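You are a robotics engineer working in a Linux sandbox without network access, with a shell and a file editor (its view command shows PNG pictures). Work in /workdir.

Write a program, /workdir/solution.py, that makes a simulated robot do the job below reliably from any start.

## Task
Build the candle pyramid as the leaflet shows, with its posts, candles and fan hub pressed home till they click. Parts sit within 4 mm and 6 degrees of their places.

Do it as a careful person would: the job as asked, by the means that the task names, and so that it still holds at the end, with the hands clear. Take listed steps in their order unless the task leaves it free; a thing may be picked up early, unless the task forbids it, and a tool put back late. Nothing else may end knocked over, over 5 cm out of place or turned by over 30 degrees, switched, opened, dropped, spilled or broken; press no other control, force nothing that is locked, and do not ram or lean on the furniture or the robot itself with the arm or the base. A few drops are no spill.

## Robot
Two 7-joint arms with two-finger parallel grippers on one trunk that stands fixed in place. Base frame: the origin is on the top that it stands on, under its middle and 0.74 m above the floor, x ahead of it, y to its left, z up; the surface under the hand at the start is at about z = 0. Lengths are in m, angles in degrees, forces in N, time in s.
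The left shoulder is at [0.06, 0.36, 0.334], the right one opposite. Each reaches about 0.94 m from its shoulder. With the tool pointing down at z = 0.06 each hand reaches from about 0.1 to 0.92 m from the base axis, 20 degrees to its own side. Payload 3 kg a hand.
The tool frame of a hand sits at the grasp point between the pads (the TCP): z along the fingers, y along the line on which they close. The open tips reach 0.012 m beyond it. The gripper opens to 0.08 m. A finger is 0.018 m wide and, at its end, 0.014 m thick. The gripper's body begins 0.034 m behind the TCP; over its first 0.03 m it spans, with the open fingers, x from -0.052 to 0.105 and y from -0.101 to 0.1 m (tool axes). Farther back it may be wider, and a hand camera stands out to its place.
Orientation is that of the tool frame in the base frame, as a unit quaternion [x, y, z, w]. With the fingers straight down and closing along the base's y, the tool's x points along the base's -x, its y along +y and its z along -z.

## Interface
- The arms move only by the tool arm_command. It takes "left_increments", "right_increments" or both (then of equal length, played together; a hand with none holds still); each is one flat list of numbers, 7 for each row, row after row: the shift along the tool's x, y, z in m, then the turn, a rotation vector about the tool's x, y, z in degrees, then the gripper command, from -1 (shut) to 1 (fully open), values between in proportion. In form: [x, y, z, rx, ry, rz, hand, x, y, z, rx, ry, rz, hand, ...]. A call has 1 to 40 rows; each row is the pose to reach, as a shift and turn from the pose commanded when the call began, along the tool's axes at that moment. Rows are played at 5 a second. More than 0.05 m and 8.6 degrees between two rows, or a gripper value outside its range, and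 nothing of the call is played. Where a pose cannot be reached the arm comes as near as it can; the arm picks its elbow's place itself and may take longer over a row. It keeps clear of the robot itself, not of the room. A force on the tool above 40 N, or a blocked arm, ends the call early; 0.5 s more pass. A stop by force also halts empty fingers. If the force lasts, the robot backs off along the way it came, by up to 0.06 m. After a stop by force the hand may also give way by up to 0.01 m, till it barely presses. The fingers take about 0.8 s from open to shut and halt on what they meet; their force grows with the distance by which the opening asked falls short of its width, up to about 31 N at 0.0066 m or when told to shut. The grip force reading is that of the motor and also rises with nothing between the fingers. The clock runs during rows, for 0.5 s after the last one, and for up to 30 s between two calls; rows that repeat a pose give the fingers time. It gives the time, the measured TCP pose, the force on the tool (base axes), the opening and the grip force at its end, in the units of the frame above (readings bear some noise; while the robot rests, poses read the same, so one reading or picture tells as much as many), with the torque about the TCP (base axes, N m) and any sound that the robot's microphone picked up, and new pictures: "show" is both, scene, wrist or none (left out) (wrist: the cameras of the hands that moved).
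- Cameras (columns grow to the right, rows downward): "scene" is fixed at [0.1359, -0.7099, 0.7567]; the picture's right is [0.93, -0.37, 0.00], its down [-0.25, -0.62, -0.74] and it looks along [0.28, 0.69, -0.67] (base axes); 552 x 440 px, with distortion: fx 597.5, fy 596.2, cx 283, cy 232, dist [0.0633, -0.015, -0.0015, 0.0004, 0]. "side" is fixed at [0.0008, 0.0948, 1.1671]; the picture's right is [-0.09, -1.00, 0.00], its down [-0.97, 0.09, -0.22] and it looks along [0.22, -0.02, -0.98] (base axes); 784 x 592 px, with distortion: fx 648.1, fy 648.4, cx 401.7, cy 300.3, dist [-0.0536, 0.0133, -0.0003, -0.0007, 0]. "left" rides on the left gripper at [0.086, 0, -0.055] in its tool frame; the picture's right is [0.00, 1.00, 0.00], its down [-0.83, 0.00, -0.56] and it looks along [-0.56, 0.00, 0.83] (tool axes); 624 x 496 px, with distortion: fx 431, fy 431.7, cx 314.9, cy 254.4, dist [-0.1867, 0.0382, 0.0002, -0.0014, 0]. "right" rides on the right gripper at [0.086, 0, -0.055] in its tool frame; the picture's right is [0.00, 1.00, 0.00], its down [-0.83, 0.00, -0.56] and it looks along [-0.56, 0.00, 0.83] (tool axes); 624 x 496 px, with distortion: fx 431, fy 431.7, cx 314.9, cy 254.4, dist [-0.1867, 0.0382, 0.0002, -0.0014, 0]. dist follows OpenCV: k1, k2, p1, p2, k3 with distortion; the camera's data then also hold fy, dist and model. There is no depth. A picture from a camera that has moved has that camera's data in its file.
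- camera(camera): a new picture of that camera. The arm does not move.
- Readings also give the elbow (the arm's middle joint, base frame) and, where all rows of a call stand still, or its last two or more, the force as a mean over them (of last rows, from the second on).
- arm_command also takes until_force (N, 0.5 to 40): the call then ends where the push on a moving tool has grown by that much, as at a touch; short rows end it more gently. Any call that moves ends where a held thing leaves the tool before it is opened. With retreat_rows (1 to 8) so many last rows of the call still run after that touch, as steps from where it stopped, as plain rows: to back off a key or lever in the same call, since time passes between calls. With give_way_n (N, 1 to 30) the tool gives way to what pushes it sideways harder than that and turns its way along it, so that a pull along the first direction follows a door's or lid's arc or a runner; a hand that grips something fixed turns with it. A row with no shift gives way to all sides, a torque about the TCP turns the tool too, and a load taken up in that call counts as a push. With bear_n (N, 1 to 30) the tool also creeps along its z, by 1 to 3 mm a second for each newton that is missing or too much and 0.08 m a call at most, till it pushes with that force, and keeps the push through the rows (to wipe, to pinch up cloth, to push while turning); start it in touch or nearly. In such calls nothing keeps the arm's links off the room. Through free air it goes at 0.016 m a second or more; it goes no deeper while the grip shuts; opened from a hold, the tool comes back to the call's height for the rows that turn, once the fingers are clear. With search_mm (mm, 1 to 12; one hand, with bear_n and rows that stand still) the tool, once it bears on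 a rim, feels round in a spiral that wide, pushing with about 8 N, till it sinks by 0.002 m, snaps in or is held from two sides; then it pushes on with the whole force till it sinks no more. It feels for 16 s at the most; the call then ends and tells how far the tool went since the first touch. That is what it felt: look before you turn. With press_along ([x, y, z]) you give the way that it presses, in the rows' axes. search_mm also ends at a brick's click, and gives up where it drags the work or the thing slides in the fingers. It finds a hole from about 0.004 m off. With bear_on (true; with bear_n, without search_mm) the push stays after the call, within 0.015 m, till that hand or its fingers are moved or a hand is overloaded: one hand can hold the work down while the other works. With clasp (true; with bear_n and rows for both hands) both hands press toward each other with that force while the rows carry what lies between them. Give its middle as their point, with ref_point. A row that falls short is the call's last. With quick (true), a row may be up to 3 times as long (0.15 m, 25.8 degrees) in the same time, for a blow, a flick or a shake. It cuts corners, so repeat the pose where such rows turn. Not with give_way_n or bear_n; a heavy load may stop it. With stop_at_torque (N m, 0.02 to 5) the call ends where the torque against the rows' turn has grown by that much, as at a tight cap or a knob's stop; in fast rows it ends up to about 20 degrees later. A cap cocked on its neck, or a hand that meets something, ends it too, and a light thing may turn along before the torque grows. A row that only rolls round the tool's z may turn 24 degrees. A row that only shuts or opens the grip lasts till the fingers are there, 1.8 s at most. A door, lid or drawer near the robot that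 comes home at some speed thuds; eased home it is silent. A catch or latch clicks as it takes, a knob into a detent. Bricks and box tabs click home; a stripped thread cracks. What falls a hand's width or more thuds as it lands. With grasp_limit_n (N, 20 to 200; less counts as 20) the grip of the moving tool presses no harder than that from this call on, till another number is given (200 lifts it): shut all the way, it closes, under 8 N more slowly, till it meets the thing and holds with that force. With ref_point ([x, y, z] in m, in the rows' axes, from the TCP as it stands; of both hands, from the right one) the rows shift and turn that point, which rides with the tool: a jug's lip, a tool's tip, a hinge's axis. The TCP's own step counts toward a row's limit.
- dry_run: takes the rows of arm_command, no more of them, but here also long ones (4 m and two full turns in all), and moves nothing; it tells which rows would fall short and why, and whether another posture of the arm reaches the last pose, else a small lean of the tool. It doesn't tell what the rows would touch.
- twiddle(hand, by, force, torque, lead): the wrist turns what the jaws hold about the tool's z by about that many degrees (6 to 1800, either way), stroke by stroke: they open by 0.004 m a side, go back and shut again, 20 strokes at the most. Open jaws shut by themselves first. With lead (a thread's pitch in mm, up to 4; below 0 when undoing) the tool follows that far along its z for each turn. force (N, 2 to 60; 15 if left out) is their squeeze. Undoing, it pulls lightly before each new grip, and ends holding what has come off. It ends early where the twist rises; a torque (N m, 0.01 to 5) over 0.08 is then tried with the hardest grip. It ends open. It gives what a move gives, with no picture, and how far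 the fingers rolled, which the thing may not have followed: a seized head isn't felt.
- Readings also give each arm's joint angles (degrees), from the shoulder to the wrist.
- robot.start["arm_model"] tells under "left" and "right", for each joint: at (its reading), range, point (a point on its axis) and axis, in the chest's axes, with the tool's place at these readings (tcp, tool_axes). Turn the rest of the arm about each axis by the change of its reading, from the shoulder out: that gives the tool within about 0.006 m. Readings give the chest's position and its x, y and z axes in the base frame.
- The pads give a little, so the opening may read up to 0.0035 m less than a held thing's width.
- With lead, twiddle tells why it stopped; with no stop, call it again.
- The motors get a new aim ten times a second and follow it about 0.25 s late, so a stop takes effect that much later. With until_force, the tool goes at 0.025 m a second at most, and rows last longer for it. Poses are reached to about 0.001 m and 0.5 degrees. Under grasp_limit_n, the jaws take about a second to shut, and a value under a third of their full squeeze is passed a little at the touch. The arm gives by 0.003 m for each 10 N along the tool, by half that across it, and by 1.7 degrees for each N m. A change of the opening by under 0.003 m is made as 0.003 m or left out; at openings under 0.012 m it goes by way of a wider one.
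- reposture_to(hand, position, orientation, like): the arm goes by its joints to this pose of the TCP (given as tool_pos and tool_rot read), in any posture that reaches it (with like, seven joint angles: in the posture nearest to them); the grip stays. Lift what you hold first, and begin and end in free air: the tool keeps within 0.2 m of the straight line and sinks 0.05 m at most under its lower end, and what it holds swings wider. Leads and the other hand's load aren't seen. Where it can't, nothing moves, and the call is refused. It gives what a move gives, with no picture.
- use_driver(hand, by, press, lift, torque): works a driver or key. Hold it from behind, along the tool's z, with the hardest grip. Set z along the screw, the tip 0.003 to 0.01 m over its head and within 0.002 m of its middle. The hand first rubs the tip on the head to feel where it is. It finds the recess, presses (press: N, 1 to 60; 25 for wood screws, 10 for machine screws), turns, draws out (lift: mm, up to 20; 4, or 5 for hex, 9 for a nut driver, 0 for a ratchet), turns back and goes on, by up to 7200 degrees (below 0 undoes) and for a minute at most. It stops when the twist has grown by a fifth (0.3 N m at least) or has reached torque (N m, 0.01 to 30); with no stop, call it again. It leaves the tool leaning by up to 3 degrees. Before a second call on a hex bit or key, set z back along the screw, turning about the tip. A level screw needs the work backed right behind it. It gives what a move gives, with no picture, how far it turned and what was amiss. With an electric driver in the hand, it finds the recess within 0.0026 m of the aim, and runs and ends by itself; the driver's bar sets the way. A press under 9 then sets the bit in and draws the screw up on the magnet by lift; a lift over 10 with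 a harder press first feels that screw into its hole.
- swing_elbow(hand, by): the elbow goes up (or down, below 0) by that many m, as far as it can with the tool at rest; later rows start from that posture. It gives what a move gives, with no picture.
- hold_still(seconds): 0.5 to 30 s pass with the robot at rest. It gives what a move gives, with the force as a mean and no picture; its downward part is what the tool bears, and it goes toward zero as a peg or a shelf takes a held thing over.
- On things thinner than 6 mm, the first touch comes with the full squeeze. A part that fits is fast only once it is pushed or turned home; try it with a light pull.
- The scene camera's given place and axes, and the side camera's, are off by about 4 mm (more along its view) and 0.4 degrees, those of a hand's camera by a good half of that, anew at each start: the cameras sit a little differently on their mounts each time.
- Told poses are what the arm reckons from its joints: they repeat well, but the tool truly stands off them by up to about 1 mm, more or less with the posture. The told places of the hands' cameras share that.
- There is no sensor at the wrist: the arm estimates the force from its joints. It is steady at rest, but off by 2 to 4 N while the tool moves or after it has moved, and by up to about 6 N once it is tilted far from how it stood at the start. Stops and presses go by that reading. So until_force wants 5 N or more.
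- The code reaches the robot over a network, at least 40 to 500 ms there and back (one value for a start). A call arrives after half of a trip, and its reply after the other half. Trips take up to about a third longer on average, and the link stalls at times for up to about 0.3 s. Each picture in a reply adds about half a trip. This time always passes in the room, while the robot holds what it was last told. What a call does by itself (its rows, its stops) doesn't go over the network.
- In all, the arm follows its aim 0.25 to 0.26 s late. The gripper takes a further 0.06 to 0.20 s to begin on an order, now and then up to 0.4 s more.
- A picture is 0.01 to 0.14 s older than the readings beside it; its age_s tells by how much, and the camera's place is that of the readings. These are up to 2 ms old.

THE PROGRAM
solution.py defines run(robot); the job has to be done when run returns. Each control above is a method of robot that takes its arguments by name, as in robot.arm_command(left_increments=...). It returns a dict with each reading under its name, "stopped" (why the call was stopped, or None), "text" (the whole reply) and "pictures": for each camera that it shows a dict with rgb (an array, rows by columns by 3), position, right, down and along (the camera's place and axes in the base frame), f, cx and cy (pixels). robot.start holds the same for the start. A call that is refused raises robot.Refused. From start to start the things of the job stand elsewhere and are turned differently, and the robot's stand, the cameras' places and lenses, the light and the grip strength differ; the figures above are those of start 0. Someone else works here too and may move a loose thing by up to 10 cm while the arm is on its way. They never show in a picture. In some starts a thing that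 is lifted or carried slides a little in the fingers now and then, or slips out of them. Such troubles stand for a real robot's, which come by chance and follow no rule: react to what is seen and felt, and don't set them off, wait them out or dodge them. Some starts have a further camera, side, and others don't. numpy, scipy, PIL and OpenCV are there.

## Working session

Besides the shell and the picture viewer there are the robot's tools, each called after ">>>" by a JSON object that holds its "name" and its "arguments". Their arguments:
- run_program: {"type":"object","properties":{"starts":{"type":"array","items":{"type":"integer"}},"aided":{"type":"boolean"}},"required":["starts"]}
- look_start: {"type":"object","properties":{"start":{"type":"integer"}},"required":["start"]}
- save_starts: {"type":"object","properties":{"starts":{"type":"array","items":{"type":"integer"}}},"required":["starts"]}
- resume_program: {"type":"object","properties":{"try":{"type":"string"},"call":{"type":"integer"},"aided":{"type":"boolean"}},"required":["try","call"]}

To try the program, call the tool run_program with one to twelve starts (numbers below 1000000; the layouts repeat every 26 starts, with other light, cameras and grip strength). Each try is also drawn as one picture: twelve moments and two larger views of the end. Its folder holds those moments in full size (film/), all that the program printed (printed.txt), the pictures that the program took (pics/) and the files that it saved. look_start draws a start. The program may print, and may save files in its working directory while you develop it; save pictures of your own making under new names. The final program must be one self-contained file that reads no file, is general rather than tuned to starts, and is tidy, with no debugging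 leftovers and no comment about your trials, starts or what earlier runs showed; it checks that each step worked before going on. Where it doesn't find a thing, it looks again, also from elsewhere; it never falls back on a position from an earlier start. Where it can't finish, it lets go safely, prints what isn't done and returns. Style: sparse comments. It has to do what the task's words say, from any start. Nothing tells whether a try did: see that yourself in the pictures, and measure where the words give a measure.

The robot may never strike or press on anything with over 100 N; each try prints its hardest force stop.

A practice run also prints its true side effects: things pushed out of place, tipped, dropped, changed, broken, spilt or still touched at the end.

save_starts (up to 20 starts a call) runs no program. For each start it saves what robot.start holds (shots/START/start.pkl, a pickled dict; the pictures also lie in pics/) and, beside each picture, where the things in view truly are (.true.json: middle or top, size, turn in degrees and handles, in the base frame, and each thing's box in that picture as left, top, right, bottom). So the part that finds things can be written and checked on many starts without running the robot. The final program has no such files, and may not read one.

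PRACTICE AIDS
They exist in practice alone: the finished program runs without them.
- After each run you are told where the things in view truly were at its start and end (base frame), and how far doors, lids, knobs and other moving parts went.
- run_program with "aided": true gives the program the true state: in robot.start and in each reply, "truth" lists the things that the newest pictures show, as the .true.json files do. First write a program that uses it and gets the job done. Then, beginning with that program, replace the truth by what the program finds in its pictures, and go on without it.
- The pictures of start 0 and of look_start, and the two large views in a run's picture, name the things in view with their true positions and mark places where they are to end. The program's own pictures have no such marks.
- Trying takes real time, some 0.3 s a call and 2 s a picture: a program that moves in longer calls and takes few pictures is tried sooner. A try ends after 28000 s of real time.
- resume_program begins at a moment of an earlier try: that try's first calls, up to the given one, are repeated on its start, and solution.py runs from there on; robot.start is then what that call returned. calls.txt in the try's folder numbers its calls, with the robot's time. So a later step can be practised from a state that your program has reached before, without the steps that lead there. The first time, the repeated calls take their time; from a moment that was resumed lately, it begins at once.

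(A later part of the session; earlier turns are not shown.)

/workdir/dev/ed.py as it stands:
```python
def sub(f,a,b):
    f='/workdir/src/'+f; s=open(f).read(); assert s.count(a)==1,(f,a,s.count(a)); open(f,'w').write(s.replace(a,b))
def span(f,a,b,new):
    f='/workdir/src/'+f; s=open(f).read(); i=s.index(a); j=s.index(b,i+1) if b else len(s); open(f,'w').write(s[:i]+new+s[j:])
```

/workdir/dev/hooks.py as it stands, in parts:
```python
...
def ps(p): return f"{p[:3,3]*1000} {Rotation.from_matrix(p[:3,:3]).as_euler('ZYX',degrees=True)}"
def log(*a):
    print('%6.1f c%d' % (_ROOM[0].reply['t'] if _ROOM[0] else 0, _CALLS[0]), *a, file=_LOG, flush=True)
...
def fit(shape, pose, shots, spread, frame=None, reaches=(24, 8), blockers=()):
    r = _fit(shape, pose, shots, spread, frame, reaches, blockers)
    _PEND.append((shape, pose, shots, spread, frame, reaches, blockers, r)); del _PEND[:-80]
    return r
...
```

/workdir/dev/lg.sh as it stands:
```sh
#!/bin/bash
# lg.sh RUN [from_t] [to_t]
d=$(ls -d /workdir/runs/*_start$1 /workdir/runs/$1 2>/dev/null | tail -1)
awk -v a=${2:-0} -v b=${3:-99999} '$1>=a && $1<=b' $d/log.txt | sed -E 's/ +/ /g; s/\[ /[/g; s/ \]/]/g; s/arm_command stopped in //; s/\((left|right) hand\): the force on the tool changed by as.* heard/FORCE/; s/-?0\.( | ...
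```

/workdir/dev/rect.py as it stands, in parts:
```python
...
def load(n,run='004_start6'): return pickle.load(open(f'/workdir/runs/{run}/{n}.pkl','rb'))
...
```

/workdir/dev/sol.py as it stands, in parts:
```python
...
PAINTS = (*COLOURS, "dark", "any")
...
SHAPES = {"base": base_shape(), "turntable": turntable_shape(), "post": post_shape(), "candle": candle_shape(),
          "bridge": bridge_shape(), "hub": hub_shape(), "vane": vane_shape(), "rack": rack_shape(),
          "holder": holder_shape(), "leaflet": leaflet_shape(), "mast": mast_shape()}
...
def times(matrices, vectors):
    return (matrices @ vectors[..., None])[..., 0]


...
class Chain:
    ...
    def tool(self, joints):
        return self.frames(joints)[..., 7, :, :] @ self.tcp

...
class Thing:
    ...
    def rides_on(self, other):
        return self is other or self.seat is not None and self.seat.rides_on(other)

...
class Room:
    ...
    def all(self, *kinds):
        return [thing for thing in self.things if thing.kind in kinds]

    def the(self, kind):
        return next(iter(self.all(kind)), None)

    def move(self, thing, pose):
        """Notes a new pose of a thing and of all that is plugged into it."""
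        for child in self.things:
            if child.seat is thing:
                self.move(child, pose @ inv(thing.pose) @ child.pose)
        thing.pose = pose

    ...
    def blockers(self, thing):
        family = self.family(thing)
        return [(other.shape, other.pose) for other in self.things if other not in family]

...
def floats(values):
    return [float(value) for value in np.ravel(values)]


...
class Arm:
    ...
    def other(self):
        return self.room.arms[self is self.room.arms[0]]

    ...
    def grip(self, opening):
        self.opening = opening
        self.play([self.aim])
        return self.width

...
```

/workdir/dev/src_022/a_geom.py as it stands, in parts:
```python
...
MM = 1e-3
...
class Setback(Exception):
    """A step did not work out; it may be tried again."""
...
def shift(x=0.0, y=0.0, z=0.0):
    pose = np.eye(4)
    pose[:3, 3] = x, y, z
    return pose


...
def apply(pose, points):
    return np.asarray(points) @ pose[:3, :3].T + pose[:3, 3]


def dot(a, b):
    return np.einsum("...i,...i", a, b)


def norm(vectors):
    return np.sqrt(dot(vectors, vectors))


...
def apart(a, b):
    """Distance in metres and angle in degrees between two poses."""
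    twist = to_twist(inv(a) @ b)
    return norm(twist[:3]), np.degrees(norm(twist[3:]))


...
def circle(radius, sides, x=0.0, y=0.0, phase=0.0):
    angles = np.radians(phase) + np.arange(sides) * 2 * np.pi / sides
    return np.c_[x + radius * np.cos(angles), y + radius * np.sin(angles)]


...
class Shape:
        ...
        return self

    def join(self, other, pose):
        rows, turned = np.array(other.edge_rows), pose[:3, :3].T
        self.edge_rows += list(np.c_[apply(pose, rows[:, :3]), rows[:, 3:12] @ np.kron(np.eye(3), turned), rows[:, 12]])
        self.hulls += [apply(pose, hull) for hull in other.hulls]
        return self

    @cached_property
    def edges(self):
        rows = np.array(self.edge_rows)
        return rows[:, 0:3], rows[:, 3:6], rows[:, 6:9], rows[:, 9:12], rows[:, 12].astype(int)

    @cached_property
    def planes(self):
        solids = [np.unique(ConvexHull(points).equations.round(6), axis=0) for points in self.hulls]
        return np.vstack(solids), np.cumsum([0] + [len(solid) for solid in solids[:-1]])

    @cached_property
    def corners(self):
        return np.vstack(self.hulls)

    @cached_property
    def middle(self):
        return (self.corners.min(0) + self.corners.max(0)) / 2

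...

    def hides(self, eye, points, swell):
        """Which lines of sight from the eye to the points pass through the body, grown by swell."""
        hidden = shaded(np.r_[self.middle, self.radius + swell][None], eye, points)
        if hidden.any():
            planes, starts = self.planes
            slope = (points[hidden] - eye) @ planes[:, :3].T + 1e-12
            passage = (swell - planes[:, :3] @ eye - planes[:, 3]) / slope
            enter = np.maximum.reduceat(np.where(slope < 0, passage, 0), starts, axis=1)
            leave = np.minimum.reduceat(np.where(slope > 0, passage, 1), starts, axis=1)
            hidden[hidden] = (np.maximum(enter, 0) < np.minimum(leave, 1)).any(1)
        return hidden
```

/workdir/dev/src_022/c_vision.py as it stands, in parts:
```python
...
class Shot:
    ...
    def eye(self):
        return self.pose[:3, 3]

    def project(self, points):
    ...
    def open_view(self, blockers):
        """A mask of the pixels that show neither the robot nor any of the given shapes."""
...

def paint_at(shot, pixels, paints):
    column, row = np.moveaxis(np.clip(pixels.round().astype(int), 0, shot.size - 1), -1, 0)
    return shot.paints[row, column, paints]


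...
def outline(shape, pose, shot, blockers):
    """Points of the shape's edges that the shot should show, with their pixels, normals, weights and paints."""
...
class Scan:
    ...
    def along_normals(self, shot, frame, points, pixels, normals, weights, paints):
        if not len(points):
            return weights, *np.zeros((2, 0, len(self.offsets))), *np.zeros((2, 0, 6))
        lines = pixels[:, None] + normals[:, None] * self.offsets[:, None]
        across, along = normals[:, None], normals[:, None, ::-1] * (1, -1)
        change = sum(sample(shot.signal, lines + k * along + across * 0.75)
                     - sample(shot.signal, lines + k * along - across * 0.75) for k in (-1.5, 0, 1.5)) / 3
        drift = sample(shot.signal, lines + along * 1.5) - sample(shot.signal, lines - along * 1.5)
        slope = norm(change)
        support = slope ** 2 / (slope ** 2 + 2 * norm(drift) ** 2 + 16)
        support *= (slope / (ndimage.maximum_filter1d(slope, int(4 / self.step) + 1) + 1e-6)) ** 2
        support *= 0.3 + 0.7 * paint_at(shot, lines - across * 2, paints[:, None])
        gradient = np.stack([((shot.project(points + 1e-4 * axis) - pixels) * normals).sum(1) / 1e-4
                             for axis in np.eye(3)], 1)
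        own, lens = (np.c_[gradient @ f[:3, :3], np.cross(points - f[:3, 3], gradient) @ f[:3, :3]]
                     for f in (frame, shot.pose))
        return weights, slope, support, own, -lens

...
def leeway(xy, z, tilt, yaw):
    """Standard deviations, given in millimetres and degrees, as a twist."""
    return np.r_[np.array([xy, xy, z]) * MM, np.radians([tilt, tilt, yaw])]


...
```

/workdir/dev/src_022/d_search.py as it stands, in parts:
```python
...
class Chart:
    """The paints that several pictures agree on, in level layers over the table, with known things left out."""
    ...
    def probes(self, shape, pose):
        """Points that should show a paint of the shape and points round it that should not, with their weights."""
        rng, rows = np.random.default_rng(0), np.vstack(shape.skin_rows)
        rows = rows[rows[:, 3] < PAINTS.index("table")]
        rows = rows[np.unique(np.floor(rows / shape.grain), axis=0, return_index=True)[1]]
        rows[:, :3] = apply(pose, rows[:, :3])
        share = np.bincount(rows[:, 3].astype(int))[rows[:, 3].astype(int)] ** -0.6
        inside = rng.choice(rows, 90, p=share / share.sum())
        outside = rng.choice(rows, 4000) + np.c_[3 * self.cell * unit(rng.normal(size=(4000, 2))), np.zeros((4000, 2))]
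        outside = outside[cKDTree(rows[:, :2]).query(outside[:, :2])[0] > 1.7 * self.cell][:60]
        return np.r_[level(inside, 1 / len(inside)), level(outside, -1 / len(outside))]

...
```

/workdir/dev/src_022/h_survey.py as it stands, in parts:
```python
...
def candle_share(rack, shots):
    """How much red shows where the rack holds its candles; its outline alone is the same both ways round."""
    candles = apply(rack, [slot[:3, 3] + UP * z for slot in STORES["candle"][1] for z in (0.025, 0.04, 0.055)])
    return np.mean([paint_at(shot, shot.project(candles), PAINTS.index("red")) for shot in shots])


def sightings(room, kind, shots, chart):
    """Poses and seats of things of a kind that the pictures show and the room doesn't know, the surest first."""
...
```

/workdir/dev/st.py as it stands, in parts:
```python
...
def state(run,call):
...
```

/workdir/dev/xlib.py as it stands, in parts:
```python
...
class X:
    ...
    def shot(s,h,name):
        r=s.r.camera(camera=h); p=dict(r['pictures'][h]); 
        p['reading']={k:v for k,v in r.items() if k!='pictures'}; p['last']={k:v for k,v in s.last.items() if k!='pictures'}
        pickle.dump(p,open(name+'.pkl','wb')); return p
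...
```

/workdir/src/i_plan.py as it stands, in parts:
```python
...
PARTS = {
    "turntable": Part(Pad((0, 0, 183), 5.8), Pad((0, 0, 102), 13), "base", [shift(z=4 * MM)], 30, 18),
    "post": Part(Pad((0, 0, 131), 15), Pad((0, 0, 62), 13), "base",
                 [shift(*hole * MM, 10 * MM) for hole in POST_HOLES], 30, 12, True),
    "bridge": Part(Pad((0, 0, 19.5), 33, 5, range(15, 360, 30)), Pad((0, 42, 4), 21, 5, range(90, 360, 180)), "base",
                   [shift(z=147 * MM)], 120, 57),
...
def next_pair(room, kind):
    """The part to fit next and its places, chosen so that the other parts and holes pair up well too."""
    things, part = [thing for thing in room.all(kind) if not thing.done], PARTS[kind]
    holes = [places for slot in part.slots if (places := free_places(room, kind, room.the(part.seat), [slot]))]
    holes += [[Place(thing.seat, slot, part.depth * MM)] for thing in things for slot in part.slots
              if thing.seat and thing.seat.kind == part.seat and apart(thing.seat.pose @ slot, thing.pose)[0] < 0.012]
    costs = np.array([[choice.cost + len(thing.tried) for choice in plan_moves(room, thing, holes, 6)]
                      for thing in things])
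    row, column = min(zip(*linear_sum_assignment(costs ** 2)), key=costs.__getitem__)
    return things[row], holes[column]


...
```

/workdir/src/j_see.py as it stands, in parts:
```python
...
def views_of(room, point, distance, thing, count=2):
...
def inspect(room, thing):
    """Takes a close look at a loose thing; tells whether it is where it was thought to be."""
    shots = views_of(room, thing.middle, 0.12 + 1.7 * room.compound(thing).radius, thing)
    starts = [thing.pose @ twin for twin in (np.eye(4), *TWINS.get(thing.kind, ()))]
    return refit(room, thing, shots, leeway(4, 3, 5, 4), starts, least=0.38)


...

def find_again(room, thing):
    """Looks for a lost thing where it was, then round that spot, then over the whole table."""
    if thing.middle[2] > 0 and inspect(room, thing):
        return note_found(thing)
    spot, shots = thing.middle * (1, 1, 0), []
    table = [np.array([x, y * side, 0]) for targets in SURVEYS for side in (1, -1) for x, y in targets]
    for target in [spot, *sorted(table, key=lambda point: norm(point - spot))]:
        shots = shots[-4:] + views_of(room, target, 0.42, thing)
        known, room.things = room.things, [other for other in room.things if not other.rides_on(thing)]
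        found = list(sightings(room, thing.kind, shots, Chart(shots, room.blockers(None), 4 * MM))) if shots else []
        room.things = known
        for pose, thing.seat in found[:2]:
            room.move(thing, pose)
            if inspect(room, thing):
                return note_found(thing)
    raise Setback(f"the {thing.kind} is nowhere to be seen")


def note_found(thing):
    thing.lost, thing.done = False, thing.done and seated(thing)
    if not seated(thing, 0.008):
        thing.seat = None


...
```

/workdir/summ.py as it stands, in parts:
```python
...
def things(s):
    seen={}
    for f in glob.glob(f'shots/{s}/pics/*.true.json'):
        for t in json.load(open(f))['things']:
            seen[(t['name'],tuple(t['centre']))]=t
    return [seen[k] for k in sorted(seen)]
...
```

```bash
cd /workdir/dev && python - <<'E'
from ed import *
sub('a_geom.py','''    def hides(self''','''    @cached_property
    def painted(self):
        """Points of the skin that have a telling colour, as x, y, z and paint; small patches are well represented."""
        rows = np.vstack(self.skin_rows)
        rows = rows[rows[:, 3] < PAINTS.index("table")]
        rows = rows[np.unique(np.floor(rows / self.grain), axis=0, return_index=True)[1]]
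        share = np.bincount(rows[:, 3].astype(int))[rows[:, 3].astype(int)] ** -0.6
        return rows[np.argsort(np.random.default_rng(0).exponential(size=len(rows)) / share)]

    def hides(self''')
span('d_search.py','        rng, rows = np.random.default_rng(0), np.vstack','        outside = rng.choice','''        rng, rows = np.random.default_rng(0), np.c_[apply(pose, shape.painted[:, :3]), shape.painted[:, 3]]
        inside = rows[:90]
''')
open('/workdir/src/d_search.py','a').write('''

def oddities(shot, paints, known):
    """For each pixel and each of the paints, how far it shows there without any known thing accounting for it."""
    slope = sum(dot(change, change) for change in np.gradient(shot.signal, axis=(0, 1)))
    edges = (slope / (slope + 8)) ** 2
    for shape, pose in known:
        for pixel in outline(shape, pose, shot, [])[1].round().astype(int):
            cv2.circle(edges, pixel.tolist(), 5, 0, -1)
    busy = np.clip(5 * cv2.GaussianBlur(edges, (0, 0), 4) - 0.15, 0, 1)
    free = np.dstack([shot.open_view([pair for pair in known if paint in pair[0].painted[:, 3] or pair[0].radius > 0.2])
                      for paint in paints])
    odd = shot.paints[..., paints] * np.maximum(free, 0.8 * busy[..., None])
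    return np.maximum(odd, 0.2 * (1 - shot.open_view(known))[..., None])


def stray_guesses(shape, shots, known, spot):
    """Poses near a spot, however tilted or raised, in which a thing would account for odd patches of its paints."""
    rng, points = np.random.default_rng(0), shape.painted[:70, :3] - shape.middle
    paints, layers = np.unique(shape.painted[:70, 3].astype(int), return_inverse=True)
    maps = [ndimage.gaussian_filter(oddities(shot, paints, known), (1.5, 1.5, 0)) for shot in shots]

    def seen(places, layer):
        return np.mean([value_at(odd, shot.project(places), layer) for shot, odd in zip(shots, maps)], axis=0)

    def merit(poses):
        places = points @ poses[..., :3, :3].swapaxes(-1, -2) + poses[..., None, :3, 3]
        return (seen(places, layers) ** 2 * (places[..., 2] > -0.003)).mean(-1)

    def jolts(count, size):
        motions = np.tile(np.eye(4), (count, 1, 1))
        motions[:, :3, :3] = Rotation.from_rotvec(rng.normal(0, size / shape.radius, (count, 3))).as_matrix()
        motions[:, :3, 3] = rng.normal(0, 0.6 * size, (count, 3))
        return motions

    seeds = np.c_[spot[:2] + rng.uniform(-0.3, 0.3, (600000, 2)), 0.25 * rng.random(600000) ** 2]
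    seeds = seeds[np.argsort(-np.max([seen(seeds, layer) for layer in range(len(paints))], axis=0))[:500]]
    poses = jolts(20000, 1.0)
    poses[:, :3, 3] = rng.choice(seeds, len(poses)) - times(poses[:, :3, :3], rng.choice(points, len(poses)))
    poses = poses[np.argsort(-merit(poses))[:100]]
    for size in np.geomspace(0.012, 0.002, 25):
        options = np.concatenate([poses[:, None], poses[:, None] @ jolts(24, size)], axis=1)
        poses = options[np.arange(len(poses)), merit(options).argmax(1)]
    found = []
    for pose in poses[np.argsort(-merit(poses))[:(merit(poses) > 0.15).sum()]]:
        if not any(np.less(apart(pose, other), (0.008, 25)).all() for other in found):
            found.append(pose)
    return [pose @ shift(*-shape.middle) for pose in found]
''')
sub('c_vision.py','''def paint_at(shot, pixels, paints):
    column, row = np.moveaxis(np.clip(pixels.round().astype(int), 0, shot.size - 1), -1, 0)
    return shot.paints[row, column, paints]''','''def value_at(image, pixels, layers):
    column, row = np.moveaxis(np.clip(pixels.round().astype(int), 0, np.array(image.shape[1::-1]) - 1), -1, 0)
    return image[row, column, layers]''')
sub('c_vision.py','paint_at(shot, lines','value_at(shot.paints, lines')
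sub('h_survey.py','paint_at(shot, shot','value_at(shot.paints, shot')
span('j_see.py','def find_again','def note_found','''def strays(room, kind, shots, spot):
    """Poses in which the pictures show a part that has come to rest on or against other things."""
    shape, known = SHAPES[kind], room.blockers(None)
    fits = [fit(shape, pose, shots, leeway(3, 3, 7, 7), None, (14, 6), known)
            for pose in stray_guesses(shape, shots, known, spot)[:30]]
    fits = sorted((found for found in fits if found.quality > 0.38), key=lambda found: -found.evidence)
    return [(found.pose, None) for found in fits[:1]]


def find_again(room, thing):
    """Looks for a lost thing where it was, then round that spot, then over the whole table."""
    if thing.middle[2] > 0 and inspect(room, thing):
        return note_found(thing)
    spot, shots = thing.middle * (1, 1, 0), []
    table = [np.array([x, y * side, 0]) for targets in SURVEYS for side in (1, -1) for x, y in targets]
    for target in [spot, *sorted(table, key=lambda point: norm(point - spot))]:
        views = views_of(room, target, 0.42, thing, 2 if shots else 4)
        shots = shots[-4:] + views
        known, room.things = room.things, [other for other in room.things if not other.rides_on(thing)]
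        found = list(sightings(room, thing.kind, shots, Chart(shots, room.blockers(None), 4 * MM)))[:2] if views else []
        found += strays(room, thing.kind, views, target) if thing.kind in PARTS and len(views) > 1 else []
        room.things = known
        for pose, thing.seat in found:
            room.move(thing, pose)
            if inspect(room, thing):
                return note_found(thing)
    raise Setback(f"the {thing.kind} is nowhere to be seen")


''')
sub('i_plan.py','''    row, column = min(zip(*linear_sum_assignment(costs ** 2)), key=costs.__getitem__)
''','''    fallen = np.array([[thing.seat is None and 0 < len(thing.tried) < 4] for thing in things])
    row, column = min(zip(*linear_sum_assignment(costs ** 2)), key=(costs - 20 * fallen).__getitem__)
''')
E
cat > drop.py <<'E'
# ---- induced drops
_rng = np.random.default_rng(0); _PLAN = {}
def _drop(arm, phase):
    thing = arm.load
    if thing and _PLAN.get(thing.kind) == phase:
        del _PLAN[thing.kind]; log('DROP', thing.kind, phase, ps(thing.pose))
        arm.room.robot.arm_command(**{arm.hand + '_increments': floats([[.002 * k, .003 * k, 0, 0, 0, 0, 0.6] for k in range(1, 5)] + [[0, 0, 0, 0, 0, 0, .6]] * 3)})
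        arm.grip(0); arm.grip(0)
_take2 = take
def take(thing, choice):
    _take2(thing, choice); _drop(choice.arm, 'lift')
_sight2 = sight
def sight(arm, place):
    _drop(arm, 'hover'); _sight2(arm, place)
_swing2 = Arm.swing
def _sw(self, pose, joints, splits=3):
    if self.load and _PLAN.get(self.load.kind) == 'way' and apart(pose, self.aim)[0] > 0.12:
        q = (self.joints + joints) / 2; _swing2(self, self.chain.tool(q), q, 2) if splits == 3 else None
        if splits == 3: _drop(self, 'way')
    return _swing2(self, pose, joints, splits)
Arm.swing = _sw
_build2 = build
def build(room):
    rng = np.random.default_rng(int(abs(room.the('base').pose[0, 3]) * 1e6))
    _PLAN.update({k: rng.choice(['lift', 'way', 'way', 'hover'] if k in ('post', 'candle') else ['way', 'way', 'hover']) for k in PARTS}); log('DROPS', _PLAN)
    _build2(room)
_find2 = find_again
def find_again(room, thing):
    global SURVEYS
    SURVEYS = SURVEYS[:1]
    try: _find2(room, thing)
    except Setback as e:
        if 'nowhere' in str(e): globals()['PATIENCE'] = 0
        raise
PATIENCE = 16
E
cd ..; python build.py dev/hooks.py dev/drop.py; python dev/lint.py; cd dev; cat > tmp_a.py <<'E'
from st import *
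run='022_start114'; room=state(run,139); th=room.the('turntable'); room.things.remove(th)
os.system('dev/lg.sh 022_start114 292 350 | cut -c1-120')
E
python tmp_a.py
```

```text
unused ['_NAMES', '_rng', 'traceback'] long []
 292.6 c138 snap 39 l res [0.3 0.1 -0.4 0 -0.1 0] q [45 -21 6 128 -2 69 -132]
 292.6 c138 SETBACK the turntable slipped out of the fingers
 293.7 c139 find_again FIND turntable [348.9 6.8 235.4] [-58.5 0.1 -0.1]
 297.2 c142 snap 40 l res [-0.3 0.5 -0.4 0.1 0.1 0.1] q [42 -34 18 126 -16 71 -119]
 299.6 c144 snap 41 l res [-0.1 0.4 -0.5 -0.1 0 -0.1] q [44 -42 3 133 -2 72 -69]
 299.6 c144 f15 inspect turntable [40, 41] q0.04 REJECTED d [-1. -13.8 -2.5 -4.3 -2. 1.2] -> [336.6 0.5 232.9] [-57.3 -1
 309.2 c148 snap 42 l res [-0.2 0 0.1 -0.1 0 0] q [43 34 -8 73 -2 89 -119]
 312.0 c150 snap 43 l res [0.1 -0.3 -0.4 0 -0.3 0.2] q [35 30 11 81 -6 76 -179]
 323.4 c154 snap 44 r res [-1.1 0.3 0.3 -0.2 0.1 0] q [36 10 -1 120 -2 59 -9]
 326.3 c156 snap 45 r res [-0.6 -0.6 -0.5 0 0.1 -0.1] q [44 32 6 91 -31 82 -79]
 326.3 c156 f16 inspect turntable [44, 45] q0.48 d [0.3 0.2 -0.4 0.1 0.1 11.] -> [529.6 59.6 50.4] [40.7 71.1 140.1]
 329.7 c158 snap 46 r res [-0.8 0.1 -0.5 0.1 0 -0.1] q [44 33 -4 85 -8 90 -18]
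 332.1 c160 snap 47 r res [-0.6 -0.2 -0.4 -0.2 0 -0.1] q [10 12 13 120 13 58 -49]
 332.1 c160 f17 inspect turntable [46, 47] q0.46 d [2.6 0 0.1 0.1 -1.5 -0.7] -> [530.2 60.1 48.] [39.3 72.8 138.9]
 332.1 c160 take TAKE turntable left cost 7.9 grasp [-8.2 1.7 183.] [-11.5 90 0] open 18 to base
 346.4 c166 snap 48 l res [-0.4 0 -0.2 0.1 0.2 -0.1] q [39 45 13 91 -23 56 -34]
 346.4 c166 f18 still_there turntable [48] q0.38 REJECTED d [0 0.9 0.7 0.4 0 0.1] -> [531. 59.2 48.] [39. 72.7 139.]
 346.4 c166 SETBACK the turntable is not where it was
 346.4 c166 find_again FIND turntable [530.2 60.1 48.] [39.3 72.8 138.9]
```

>>> {"name": "run_program", "arguments": {"starts": [8,30,78,87], "aided": true}}

```text
start 8: the program ran to its end; ended at 681 s after 284 calls; force stops 1, the hardest at 40 N; side effects: none; picture: runs/024_start8/film.png
truly, at the start (base frame, m): pyramid base middle [0.364, 0.036, 0.011], turned -6.0 degrees; tree turntable middle [0.454, 0.251, 0.104], turned -66.0 degrees; three-armed bridge middle [0.353, 0.464, 0.011], turned -28.0 degrees; fan vane middle [0.315, -0.213, 0.03], turned 90.0 degrees; fan vane middle [0.385, -0.213, 0.03], turned 90.0 degrees; fan vane middle [0.158, -0.126, 0.008], turned 87.0 degrees; fan vane middle [0.31, -0.364, 0.008], turned -146.0 degrees; fan vane middle [0.477, -0.19, 0.008], turned -165.0 degrees; fan vane middle [0.41, -0.404, 0.008], turned 90.0 degrees; turned post middle [0.37, 0.295, 0.085], turned -86.0 degrees; turned post middle [0.374, 0.245, 0.085], turned -86.0 degrees; turned post middle [0.378, 0.195, 0.085], turned -86.0 degrees; candle middle [0.321, 0.291, 0.049], turned -86.0 degrees; candle middle [0.324, 0.241, 0.049], turned -86.0 degrees; candle middle [0.328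, 0.191, 0.049], turned -86.0 degrees; fan hub middle [0.239, -0.167, 0.027], turned -84.0 degrees
truly, at the end (base frame, m): pyramid base middle [0.365, 0.036, 0.011], turned -6.0 degrees; tree turntable middle [0.365, 0.036, 0.104], turned 113.0 degrees; three-armed bridge middle [0.353, 0.464, 0.011], turned -28.0 degrees; fan vane middle [0.315, -0.213, 0.03], turned 90.0 degrees; fan vane middle [0.385, -0.213, 0.03], turned 90.0 degrees; fan vane middle [0.336, -0.088, 0.008], turned -5.0 degrees; fan vane middle [0.31, -0.364, 0.008], turned -146.0 degrees; fan vane middle [0.477, -0.19, 0.008], turned -165.0 degrees; fan vane middle [0.41, -0.404, 0.008], turned 90.0 degrees; turned post middle [0.354, 0.183, 0.029], turned -134.0 degrees; turned post middle [0.413, 0.0, 0.085], turned 24.0 degrees; turned post middle [0.366, 0.211, 0.084], turned -87.0 degrees; candle middle [0.321, 0.291, 0.049], turned -86.0 degrees; candle middle [0.324, 0.241, 0.049], turned -86.0 degrees; candle middle [0.321, 0.183, 0.049], turned -91.0 degrees; fan hub middle [0.239, -0.167, 0.027], turned -84.0 degrees
Setback: the vane slipped out of the fingers.
Setback: the turntable slipped out of the fingers.
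Setback: the post slipped out of the fingers.
Setback: no grasp takes the post to its place.
Setback: no grasp takes the post to its place.
Setback: the post was missed by the fingers.
Setback: the post is nowhere to be seen.
Not fitted: post, post, bridge, candle, candle, candle, hub, vane, vane, vane, vane, vane, vane.

start 30: the program ran to its end; ended at 1928 s after 781 calls; force stops 0; side effects: none; picture: runs/024_start30/film.png
truly, at the start (base frame, m): pyramid base middle [0.448, 0.076, 0.011], turned 90.0 degrees; tree turntable middle [0.755, -0.098, 0.1], turned -72.0 degrees; three-armed bridge middle [0.53, -0.409, 0.011], turned -16.0 degrees; fan vane middle [0.669, 0.266, 0.008], turned -59.0 degrees; fan vane middle [0.418, 0.471, 0.008], turned 172.0 degrees; fan vane middle [0.341, 0.405, 0.008], turned -94.0 degrees; fan vane middle [0.625, 0.404, 0.008], turned 5.0 degrees; fan vane middle [0.451, 0.267, 0.008], turned 0.0 degrees; fan vane middle [0.292, 0.299, 0.008], turned 162.0 degrees; turned post middle [0.493, -0.25, 0.085], turned 101.0 degrees; turned post middle [0.484, -0.201, 0.085], turned 101.0 degrees; turned post middle [0.474, -0.152, 0.085], turned 101.0 degrees; candle middle [0.543, -0.24, 0.049], turned 101.0 degrees; candle middle [0.533, -0.191, 0.049], turned 101.0 degrees; candle middle [0.523, -0.142, 0.049], turned 101.0 degrees; fan hub middle [0.718, 0.056, 0.027], turned -78.0 degrees
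truly, at the end (base frame, m): pyramid base middle [0.448, 0.073, 0.011], turned 89.0 degrees; tree turntable middle [0.448, 0.073, 0.104], turned 10.0 degrees; three-armed bridge middle [0.455, 0.085, 0.158], turned -31.0 degrees; fan vane middle [0.669, 0.266, 0.008], turned -59.0 degrees; fan vane middle [0.418, 0.471, 0.008], turned 172.0 degrees; fan vane middle [0.341, 0.405, 0.008], turned -94.0 degrees; fan vane middle [0.625, 0.404, 0.008], turned 5.0 degrees; fan vane middle [0.451, 0.267, 0.008], turned 0.0 degrees; fan vane middle [0.292, 0.299, 0.008], turned 162.0 degrees; turned post middle [0.477, 0.02, 0.085], turned 73.0 degrees; turned post middle [0.479, 0.124, 0.085], turned 29.0 degrees; turned post middle [0.388, 0.074, 0.085], turned -31.0 degrees; candle middle [0.53, 0.071, 0.049], turned 32.0 degrees; candle middle [0.408, 0.145, 0.049], turned 143.0 degrees; candle middle [0.405, 0.003, 0.049], turned 75.0 degrees; fan hub middle [0.718, 0.056, 0.027], turned -78.0 degrees
Setback: no grasp takes the vane to its place.
Setback: no grasp takes the vane to its place.
Setback: the turntable slipped out of the fingers.
Setback: the post slipped out of the fingers.
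solution.py:2041: UserWarning: Gimbal lock detected. Setting third angle to zero since it is not possible to uniquely determine all angles.
  log(name, tell(*a, **k)); return f(*a, **k)
Setback: the bridge slipped out of the fingers.
Setback: the candle was not reached, as the hand met something.
Setback: the candle slipped out of the fingers.
Setback: the candle was not reached, as the hand met something.
Setback: the candle was not reached, as the hand met something.
Setback: the candle slid in the fingers.
Not fitted: candle, hub, vane, vane, vane, vane, vane, vane.

start 78: the program ran to its end; ended at 1687 s after 734 calls; force stops 0; side effects: none; picture: runs/024_start78/film.png
truly, at the start (base frame, m): pyramid base middle [0.377, 0.103, 0.011], turned -88.0 degrees; tree turntable middle [0.13, 0.09, 0.1], turned -61.0 degrees; three-armed bridge middle [0.418, 0.522, 0.011], turned 29.0 degrees; fan vane middle [0.165, -0.053, 0.008], turned 82.0 degrees; fan vane middle [0.358, -0.075, 0.008], turned -129.0 degrees; fan vane middle [0.478, -0.222, 0.008], turned 15.0 degrees; fan vane middle [0.228, -0.268, 0.008], turned 174.0 degrees; fan vane middle [0.549, -0.072, 0.008], turned -23.0 degrees; fan vane middle [0.473, -0.31, 0.008], turned 36.0 degrees; turned post middle [0.341, 0.376, 0.085], turned -87.0 degrees; turned post middle [0.344, 0.326, 0.085], turned -87.0 degrees; turned post middle [0.347, 0.276, 0.085], turned -87.0 degrees; candle middle [0.291, 0.373, 0.049], turned -87.0 degrees; candle middle [0.294, 0.323, 0.049], turned -87.0 degrees; candle middle [0.297, 0.273, 0.049], turned -87.0 degrees; fan hub middle [0.254, -0.081, 0.027], turned -69.0 degrees
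truly, at the end (base frame, m): pyramid base middle [0.377, 0.103, 0.011], turned -89.0 degrees; tree turntable middle [0.377, 0.103, 0.104], turned -156.0 degrees; three-armed bridge middle [0.37, 0.116, 0.158], turned 31.0 degrees; fan vane middle [0.432, 0.065, 0.211], turned -35.0 degrees; fan vane middle [0.322, 0.142, 0.211], turned 145.0 degrees; fan vane middle [0.371, 0.036, 0.211], turned -95.0 degrees; fan vane middle [0.315, 0.075, 0.211], turned -155.0 degrees; fan vane middle [0.438, 0.132, 0.211], turned 25.0 degrees; fan vane middle [0.382, 0.17, 0.211], turned 85.0 degrees; turned post middle [0.348, 0.05, 0.085], turned -121.0 degrees; turned post middle [0.437, 0.104, 0.085], turned 120.0 degrees; turned post middle [0.346, 0.154, 0.085], turned 97.0 degrees; candle middle [0.42, 0.033, 0.049], turned -43.0 degrees; candle middle [0.416, 0.175, 0.049], turned 47.0 degrees; candle middle [0.295, 0.101, 0.049], turned 124.0 degrees; fan hub middle [0.377, 0.103, 0.217], turned -95.0 degrees
Setback: the vane slipped out of the fingers.
Setback: the turntable slipped out of the fingers.
Setback: the post slipped out of the fingers.
Setback: the bridge slipped out of the fingers.
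Setback: the candle slipped out of the fingers.
Setback: no grasp takes the candle to its place.
Setback: the hub slipped out of the fingers.
The pyramid is built.

start 87: the program ran to its end; ended at 1128 s after 458 calls; force stops 0; side effects: none; picture: runs/024_start87/film.png
truly, at the start (base frame, m): pyramid base middle [0.599, -0.073, 0.011], turned -170.0 degrees; tree turntable middle [0.465, -0.287, 0.104], turned 108.0 degrees; three-armed bridge middle [0.586, -0.471, 0.011], turned 57.0 degrees; fan vane middle [0.598, 0.299, 0.008], turned 94.0 degrees; fan vane middle [0.295, 0.193, 0.008], turned -160.0 degrees; fan vane middle [0.453, 0.119, 0.008], turned 123.0 degrees; fan vane middle [0.535, 0.287, 0.03], turned 90.0 degrees; fan vane middle [0.465, 0.287, 0.03], turned 90.0 degrees; fan vane middle [0.363, 0.323, 0.008], turned -154.0 degrees; turned post middle [0.543, -0.34, 0.085], turned 88.0 degrees; turned post middle [0.545, -0.29, 0.085], turned 88.0 degrees; turned post middle [0.547, -0.24, 0.085], turned 88.0 degrees; candle middle [0.593, -0.341, 0.049], turned 88.0 degrees; candle middle [0.595, -0.292, 0.049], turned 88.0 degrees; candle middle [0.597, -0.242, 0.049], turned 88.0 degrees; fan hub middle [0.623, 0.148, 0.027], turned 64.0 degrees
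truly, at the end (base frame, m): pyramid base middle [0.598, -0.073, 0.011], turned -171.0 degrees; tree turntable middle [0.598, -0.073, 0.104], turned 129.0 degrees; three-armed bridge middle [0.601, -0.088, 0.158], turned -171.0 degrees; fan vane middle [0.598, 0.299, 0.008], turned 94.0 degrees; fan vane middle [0.295, 0.193, 0.008], turned -160.0 degrees; fan vane middle [0.453, 0.119, 0.008], turned 123.0 degrees; fan vane middle [0.535, 0.287, 0.03], turned 90.0 degrees; fan vane middle [0.465, 0.287, 0.03], turned 90.0 degrees; fan vane middle [0.363, 0.323, 0.008], turned -154.0 degrees; turned post middle [0.542, -0.052, 0.085], turned -171.0 degrees; turned post middle [0.644, -0.035, 0.085], turned 152.0 degrees; turned post middle [0.608, -0.133, 0.085], turned 39.0 degrees; candle middle [0.675, -0.102, 0.049], turned -141.0 degrees; candle middle [0.686, -0.062, 0.029], turned 11.0 degrees; candle middle [0.584, 0.008, 0.049], turned -6.0 degrees; fan hub middle [0.623, 0.148, 0.027], turned 64.0 degrees
Setback: the turntable slipped out of the fingers.
Setback: the post slipped out of the fingers.
Setback: the post is not where it was.
Setback: the post is not where it was.
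Setback: the bridge slipped out of the fingers.
Setback: the candle slipped out of the fingers.
Setback: no grasp takes the candle to its place.
Setback: no grasp takes the candle to its place.
Setback: no grasp takes the candle to its place.
Setback: no grasp takes the candle to its place.
Setback: no grasp takes the candle to its place.
Setback: no grasp takes the candle to its place.
Setback: no grasp takes the candle to its place.
Setback: no grasp takes the candle to its place.
Setback: no grasp takes the candle to its place.
Setback: no grasp takes the candle to its place.
Setback: no grasp takes the candle to its place.
Setback: no grasp takes the candle to its place.
Setback: no grasp takes the candle to its place.
Setback: no grasp takes the candle to its place.
Setback: no grasp takes the candle to its place.
Setback: no grasp takes the candle to its place.
Setback: no grasp takes the candle to its place.
Setback: no grasp takes the candle to its place.
Setback: no grasp takes the candle to its place.
Not fitted: candle, hub, vane, vane, vane, vane, vane, vane.
```

```bash
cd /workdir; for r in 024_start8 024_start30; do echo == $r; dev/lg.sh $r | grep -E "DROP|SETBACK|TAKE|FIND|END" | sed -E 's/find_again |take //' | cut -c1-120; done
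```

```text
== 024_start8
 108.7 c51 DROPS {'turntable': np.str_('way'), 'post': np.str_('way'), 'bridge': np.str_('way'), 'candle': np.str_('way'
 126.4 c55 TAKE vane right cost 5.4 grasp [8.6 -2.3 16.3] [-152.9 -19.3 149.5] open 36 to None
 164.2 c70 DROP vane way [347. -161.8 101.8] [50 6.1 2.3]
 168.5 c72 SETBACK the vane slipped out of the fingers
 185.4 c78 TAKE turntable left cost 0.3 grasp [0 0 186.] [180 0 180] open 18 to base
 205.4 c88 DROP turntable way [428.5 138.5 178.3] [24.5 0.1 0.1]
 209.8 c90 SETBACK the turntable slipped out of the fingers
 209.8 c90 FIND turntable [428.4 137.6 177.8] [24.5 0.1 0.1]
 256.7 c112 TAKE turntable left cost 0.3 grasp [0 0 186.] [180 0 180] open 18 to base
 300.3 c130 TAKE post right cost 0.7 grasp [0 0 134.] [30 0 180] open 27 to base
 343.7 c144 DROP post way [411.4 153.6 212.6] [-57.8 -4.4 0.2]
 347.3 c146 SETBACK the post slipped out of the fingers
 347.3 c146 FIND post [411.3 154.3 211.6] [-57.8 -4.4 0.2]
 399.5 c172 SETBACK no grasp takes the post to its place
 413.3 c176 SETBACK no grasp takes the post to its place
 413.3 c176 TAKE post right cost 0.6 grasp [0 0 134.] [-30 0 180] open 27 to base
 481.4 c199 TAKE post right cost 1.2 grasp [0 0 134.] [30 0 180] open 27 to base
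 498.2 c207 SETBACK the post was missed by the fingers
 498.2 c207 FIND post [378.2 194.6 10.5] [-85.5 -0.1 -0.2]
 677.5 c283 SETBACK the post is nowhere to be seen
 680.5 c284 END cpu 217 ['t', 'p']
== 024_start30
 110.6 c50 DROPS {'turntable': np.str_('way'), 'post': np.str_('way'), 'bridge': np.str_('way'), 'candle': np.str_('way'
 129.3 c56 SETBACK no grasp takes the vane to its place
 144.4 c60 SETBACK no grasp takes the vane to its place
 163.8 c65 TAKE turntable right cost 0.1 grasp [0 0 186.] [180 0 180] open 18 to base
 182.3 c74 DROP turntable way [614.7 22. 159.2] [68.6 -1.6 1.9]
 186.5 c76 SETBACK the turntable slipped out of the fingers
 186.5 c76 FIND turntable [614.9 23.7 159.8] [68.6 -1.8 1.8]
 253.5 c106 TAKE turntable right cost 0.4 grasp [0 0 186.] [-113. 0 180] open 18 to base
 293.4 c124 TAKE post right cost 0.3 grasp [0 0 134.] [30 0 180] open 27 to base
 321.3 c135 DROP post way [527.5 -69.7 204.3] [141.8 1.2 0.7]
 324.7 c137 SETBACK the post slipped out of the fingers
 324.7 c137 FIND post [527. -69.7 204.2] [141.8 1.1 0.6]
 373.8 c163 TAKE post right cost 2.9 grasp [-8.3 0.5 62.] [-3.6 90 0] open 25 to None
 402.9 c176 TAKE post left cost 0.7 grasp [0 0 134.] [-120 0 -180] open 27 to base
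 450.2 c199 TAKE post right cost 0.2 grasp [0 0 134.] [180 0 180] open 27 to base
 507.8 c222 TAKE post left cost 0.5 grasp [0 0 134.] [0 0 180] open 27 to base
 579.2 c251 TAKE bridge right cost 0.2 grasp [0 0 22.5] [45. 0 180] open 45 to base
 596.8 c261 DROP bridge way [564.3 -170 168.] [157.7 -0.6 -0.6]
 600.3 c263 SETBACK the bridge slipped out of the fingers
 600.3 c263 FIND bridge [563.5 -171. 168.] [158. -0.6 -0.5]
 635.1 c283 TAKE bridge right cost 0.2 grasp [0 0 22.5] [-75. 0 180] open 45 to base
 672.3 c301 TAKE candle left cost 0.9 grasp [0 0 61.] [30 0 180] open 26 to base
 699.6 c309 SETBACK the candle was not reached, as the hand met something
 699.6 c309 FIND candle [523.1 -141.2 10.2] [101.5 0.1 0]
 747.8 c332 TAKE candle left cost 2.3 grasp [-0.8 -0.2 15.1] [-166.1 -15. 0] open 26 to None
 782.3 c347 TAKE candle right cost 2.1 grasp [-0.8 0 60.9] [180 15. 180] open 26 to base
 804.0 c359 DROP candle way [447.7 -50.1 183.8] [-2.7 43.8 36.2]
 807.5 c361 SETBACK the candle slipped out of the fingers
 807.5 c361 FIND candle [447.5 -49.8 183.5] [-2.2 43.9 36.7]
 839.7 c378 TAKE candle right cost 0.9 grasp [0 0 61.] [120 0 180] open 26 to base
 855.7 c383 SETBACK the candle was not reached, as the hand met something
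 855.7 c383 FIND candle [541. -242.2 10.6] [101.3 0 0]
 893.1 c404 TAKE candle left cost 2.9 grasp [0 -1.5 15.4] [-90.3 -30 0] open 26 to None
 935.2 c419 TAKE candle right cost 2.1 grasp [-0.8 0 60.9] [180 15. 180] open 26 to base
 996.3 c448 TAKE candle left cost 1.0 grasp [0 0 61.] [0 0 180] open 26 to base
1037.9 c456 SETBACK the candle was not reached, as the hand met something
1037.9 c456 FIND candle [533.4 -190.1 10.7] [101.6 0 -0.1]
1108.7 c479 TAKE candle left cost 1.0 grasp [0 0 61.] [-101.4 0 180] open 26 to base
1155.7 c500 TAKE candle right cost 2.4 grasp [-0.8 0 60.9] [180 15. 180] open 26 to base
1235.2 c530 TAKE candle left cost 12.4 grasp [-9.5 1.1 12.5] [173.1 -60 0] open 26 to None
1283.7 c543 TAKE candle right cost 6.1 grasp [0 0 61.] [-150 0 -180] open 26 to rack
1327.3 c564 TAKE candle right cost 2.9 grasp [0.4 -0.7 60.9] [-60 15. 180] open 26 to base
1400.4 c584 TAKE candle left cost 5.5 grasp [-2. -3.5 62.] [-120 45. -180] open 26 to base
1449.2 c601 SETBACK the candle slid in the fingers
1483.6 c616 TAKE candle left cost 3.6 grasp [-0.8 -1.3 60.6] [-120 30 -180] open 26 to base
1534.6 c639 TAKE candle right cost 1.7 grasp [0 0 61.] [-90 0 180] open 26 to base
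1593.8 c665 TAKE candle left cost 3.8 grasp [0 -1.5 60.6] [-90 30 -180] open 26 to base
1657.0 c691 TAKE candle left cost 4.4 grasp [0.7 -1.3 60.6] [-60 30 180] open 26 to base
1713.9 c713 TAKE candle left cost 6.6 grasp [1.1 -1.8 60.1] [120 -45. 180] open 26 to base
1782.5 c735 TAKE candle left cost 6.7 grasp [0 -2.1 60.1] [90 -45. 180] open 26 to base
1847.1 c757 TAKE candle left cost 7.0 grasp [-1.1 -1.8 60.1] [60 -45. 180] open 26 to base
1927.9 c781 END cpu 585 ['t', 'b', 'c', 'c', 'p', 'p', 'p']
```

```bash
cd /workdir && dev/lg.sh 024_start30 672 750 | cut -c1-150; dev/lg.sh 024_start30 839 856 | cut -c1-150; dev/lg.sh 024_start30 996 1040 | grep -v "snap" | cut -c1-150; cat dev/vf.py
```

```text
 672.3 c301 snap 91 r res [-0.2 -1.6 0.8 0 0 0.1] q [40 12 9 117 -3 51 96]
 672.3 c301 f63 check_seat base [91] q0.52 d [-0.1 -0.1 -0.3 0 0 -0.1] -> [447.3 74.1 -0.4] [90.1 0.1 -0.1]
 672.3 c301 f64 check_fitted bridge [91] q0.51 d [0.1 0 -0.1 -0.1 -0.2 -0.1] -> [447. 74.3 146.5] [-150 -0.1 0.1]
 672.3 c301 take TAKE candle left cost 0.9 grasp [0 0 61.] [30 0 180] open 26 to base
 694.5 c307 snap 92 l res [0.1 0.7 0.3 0.2 -0.1 -0.2] q [44 37 4 96 -3 47 0]
 694.5 c307 f65 still_there rack [92] q0.33 d [0.1 -0.5 -0.4 0 0 0.1] -> [484.2 -200.2 0.3] [101.5 0.1 0]
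 694.5 c307 f66 still_there candle [92] q0.02 REJECTED d [0 0.1 0 -0.2 -0.1 0] -> [523.1 -141.3 10.2] [101.5 0 -0.2]
 694.5 c308 ! row 11 FORCE None F [0.5, -1.4, 1.9] z 0.0991
 699.6 c309 SETBACK the candle was not reached, as the hand met something
 699.6 c309 find_again FIND candle [523.1 -141.2 10.2] [101.5 0.1 0]
 708.2 c313 snap 93 r res [1. -0.1 1.4 0.2 0.1 0.1] q [27 29 6 104 -17 74 -18]
 710.4 c315 snap 94 r res [1.5 -0.4 0.3 0 -0.1 0] q [10 35 13 96 -1 80 -60]
 710.4 c315 f67 inspect candle [93, 94] q0.10 REJECTED d [-2.4 3. -0.3 -2.7 -3.3 0.1] -> [520.6 -144.2 9.9] [101.7 -3.2 -2.7]
 718.2 c318 snap 95 r res [-0.5 -1.8 -0.1 0.2 0 0.1] q [-2 7 10 111 22 75 11]
 721.9 c320 snap 96 r res [-0.8 -1.2 0.6 0.1 -0.3 -0.1] q [37 29 -16 79 18 85 81]
 724.4 c322 snap 97 r res [-0.7 0 -0.7 0.1 0.1 0.1] q [-1 42 -10 76 55 94 91]
 727.5 c324 snap 98 r res [0.9 -0.9 0.3 0 0 0] q [19 -13 12 139 0 48 31]
 734.0 c326 snap 99 r res [-0.6 -1.8 -0.2 -0.1 -0.1 0.1] q [13 23 1 114 21 66 31]
 736.8 c328 snap 100 r res [1.1 -1. 0.2 0 0.1 0] q [4 24 8 115 21 65 -39]
 736.8 c328 f68 inspect candle [99, 100] q0.74 d [-0.3 -0.2 70.6 180 -0.7 0] -> [508.7 -157.8 79.4] [-89.8 12.9 -168.4]
 745.7 c330 snap 101 r res [0.6 -0.2 0.4 -0.1 -0.1 0] q [26 28 6 106 -17 72 -18]
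 747.8 c332 snap 102 r res [1. -0.9 -0.4 0 0.2 0.1] q [5 24 7 115 22 64 -39]
 747.8 c332 f69 inspect candle [101, 102] q0.70 d [0.3 0.1 0.1 -0.1 0.5 -1.7] -> [508.6 -158.1 79.2] [-88.2 12.1 -168.1]
 747.8 c332 take TAKE candle left cost 2.3 grasp [-0.8 -0.2 15.1] [-166.1 -15. 0] open 26 to None
 839.7 c378 snap 115 r res [1.4 -0.5 -0.5 0.1 -0.1 0.2] q [16 39 9 98 23 63 -29]
 839.7 c378 f76 inspect candle [114, 115] q0.85 d [0.4 0.9 71.9 179.9 -2.9 -0.3] -> [582.2 0.4 6.6] [-72.3 88.1 84.8]
 839.7 c378 take TAKE candle right cost 0.9 grasp [0 0 61.] [120 0 180] open 26 to base
 851.5 c381 snap 116 r res [0.4 -0.2 0 -0.1 0 0.1] q [6 12 8 138 -3 31 -25]
 851.5 c381 f77 still_there rack [116] q0.25 d [-2.3 2.5 0.2 0 -0.1 -0.2] -> [482.2 -203. 0.5] [101.3 0 0]
 851.5 c381 f78 still_there candle [116] q0.03 REJECTED d [-0.1 0 0 0.1 -0.4 0] -> [541. -242.3 10.6] [101.3 -0.3 0.1]
 851.5 c382 ! row 10 FORCE None F [3.0, -1.3, 2.1] z 0.0996
 855.7 c383 SETBACK the candle was not reached, as the hand met something
 855.7 c383 find_again FIND candle [541. -242.2 10.6] [101.3 0 0]
 996.3 c448 f93 check_seat base [135] q0.58 d [-2. 1.3 0.1 0 0 -0.4] -> [445.3 72.1 -0.5] [89.9 0 0.1]
 996.3 c448 f94 check_fitted candle [135] q0.59 d [0.1 0 0.2 0 0.4 0] -> [404.3 1.2 9.8] [59.9 0.4 0.1]
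 996.3 c448 take TAKE candle left cost 1.0 grasp [0 0 61.] [0 0 180] open 26 to base
1033.7 c454 f95 still_there rack [136] q0.48 d [2.3 -2.8 0.1 -0.1 0 0.3] -> [484.4 -200.2 0.7] [101.6 0 -0.1]
1033.7 c454 f96 still_there candle [136] q0.03 REJECTED d [0 0 0 -0.3 0 0] -> [533.3 -190.1 10.7] [101.6 0 -0.3]
1033.7 c455 ! row 11 FORCE None F [-0.5, -1.1, 2.8] z 0.0996
1037.9 c456 SETBACK the candle was not reached, as the hand met something
1037.9 c456 find_again FIND candle [533.4 -190.1 10.7] [101.6 0 -0.1]
# vf.py RUN item...   item = fit index | sN (whole shot)
import sys; sys.path.insert(0,'/workdir/dev')
from viz import *
ims=[]; run=rundir(sys.argv[1]); S=400
for a in sys.argv[2:]:
    if a[0]=='r': run=rundir(a[1:]); continue
    if a[0]=='s':
        im=cv2.resize(shot_of(run,int(a[1:])).rgb[::-1,::-1,::-1],(S,S*496//624),interpolation=cv2.INTER_AREA); ims.append(label(cv2.copyMakeBorder(im,0,S-len(im),0,0,0),a)); continue
    f=fit_of(run,int(a))
    for s in f['shots'][-2:]: ims.append(label(overlay(s,[(f['shape'],f['out'])],S,pad=25,blockers=f['blockers']),f"f{a} s{s.n} q{f['q']:.2f}"))
sheet(ims,4 if len(ims)>6 or len(ims)==4 else 3)
```

```bash
cd /workdir && python dev/vf.py 024_start30 s92 s93 s95 68 s136
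```

```text
(no output)
```

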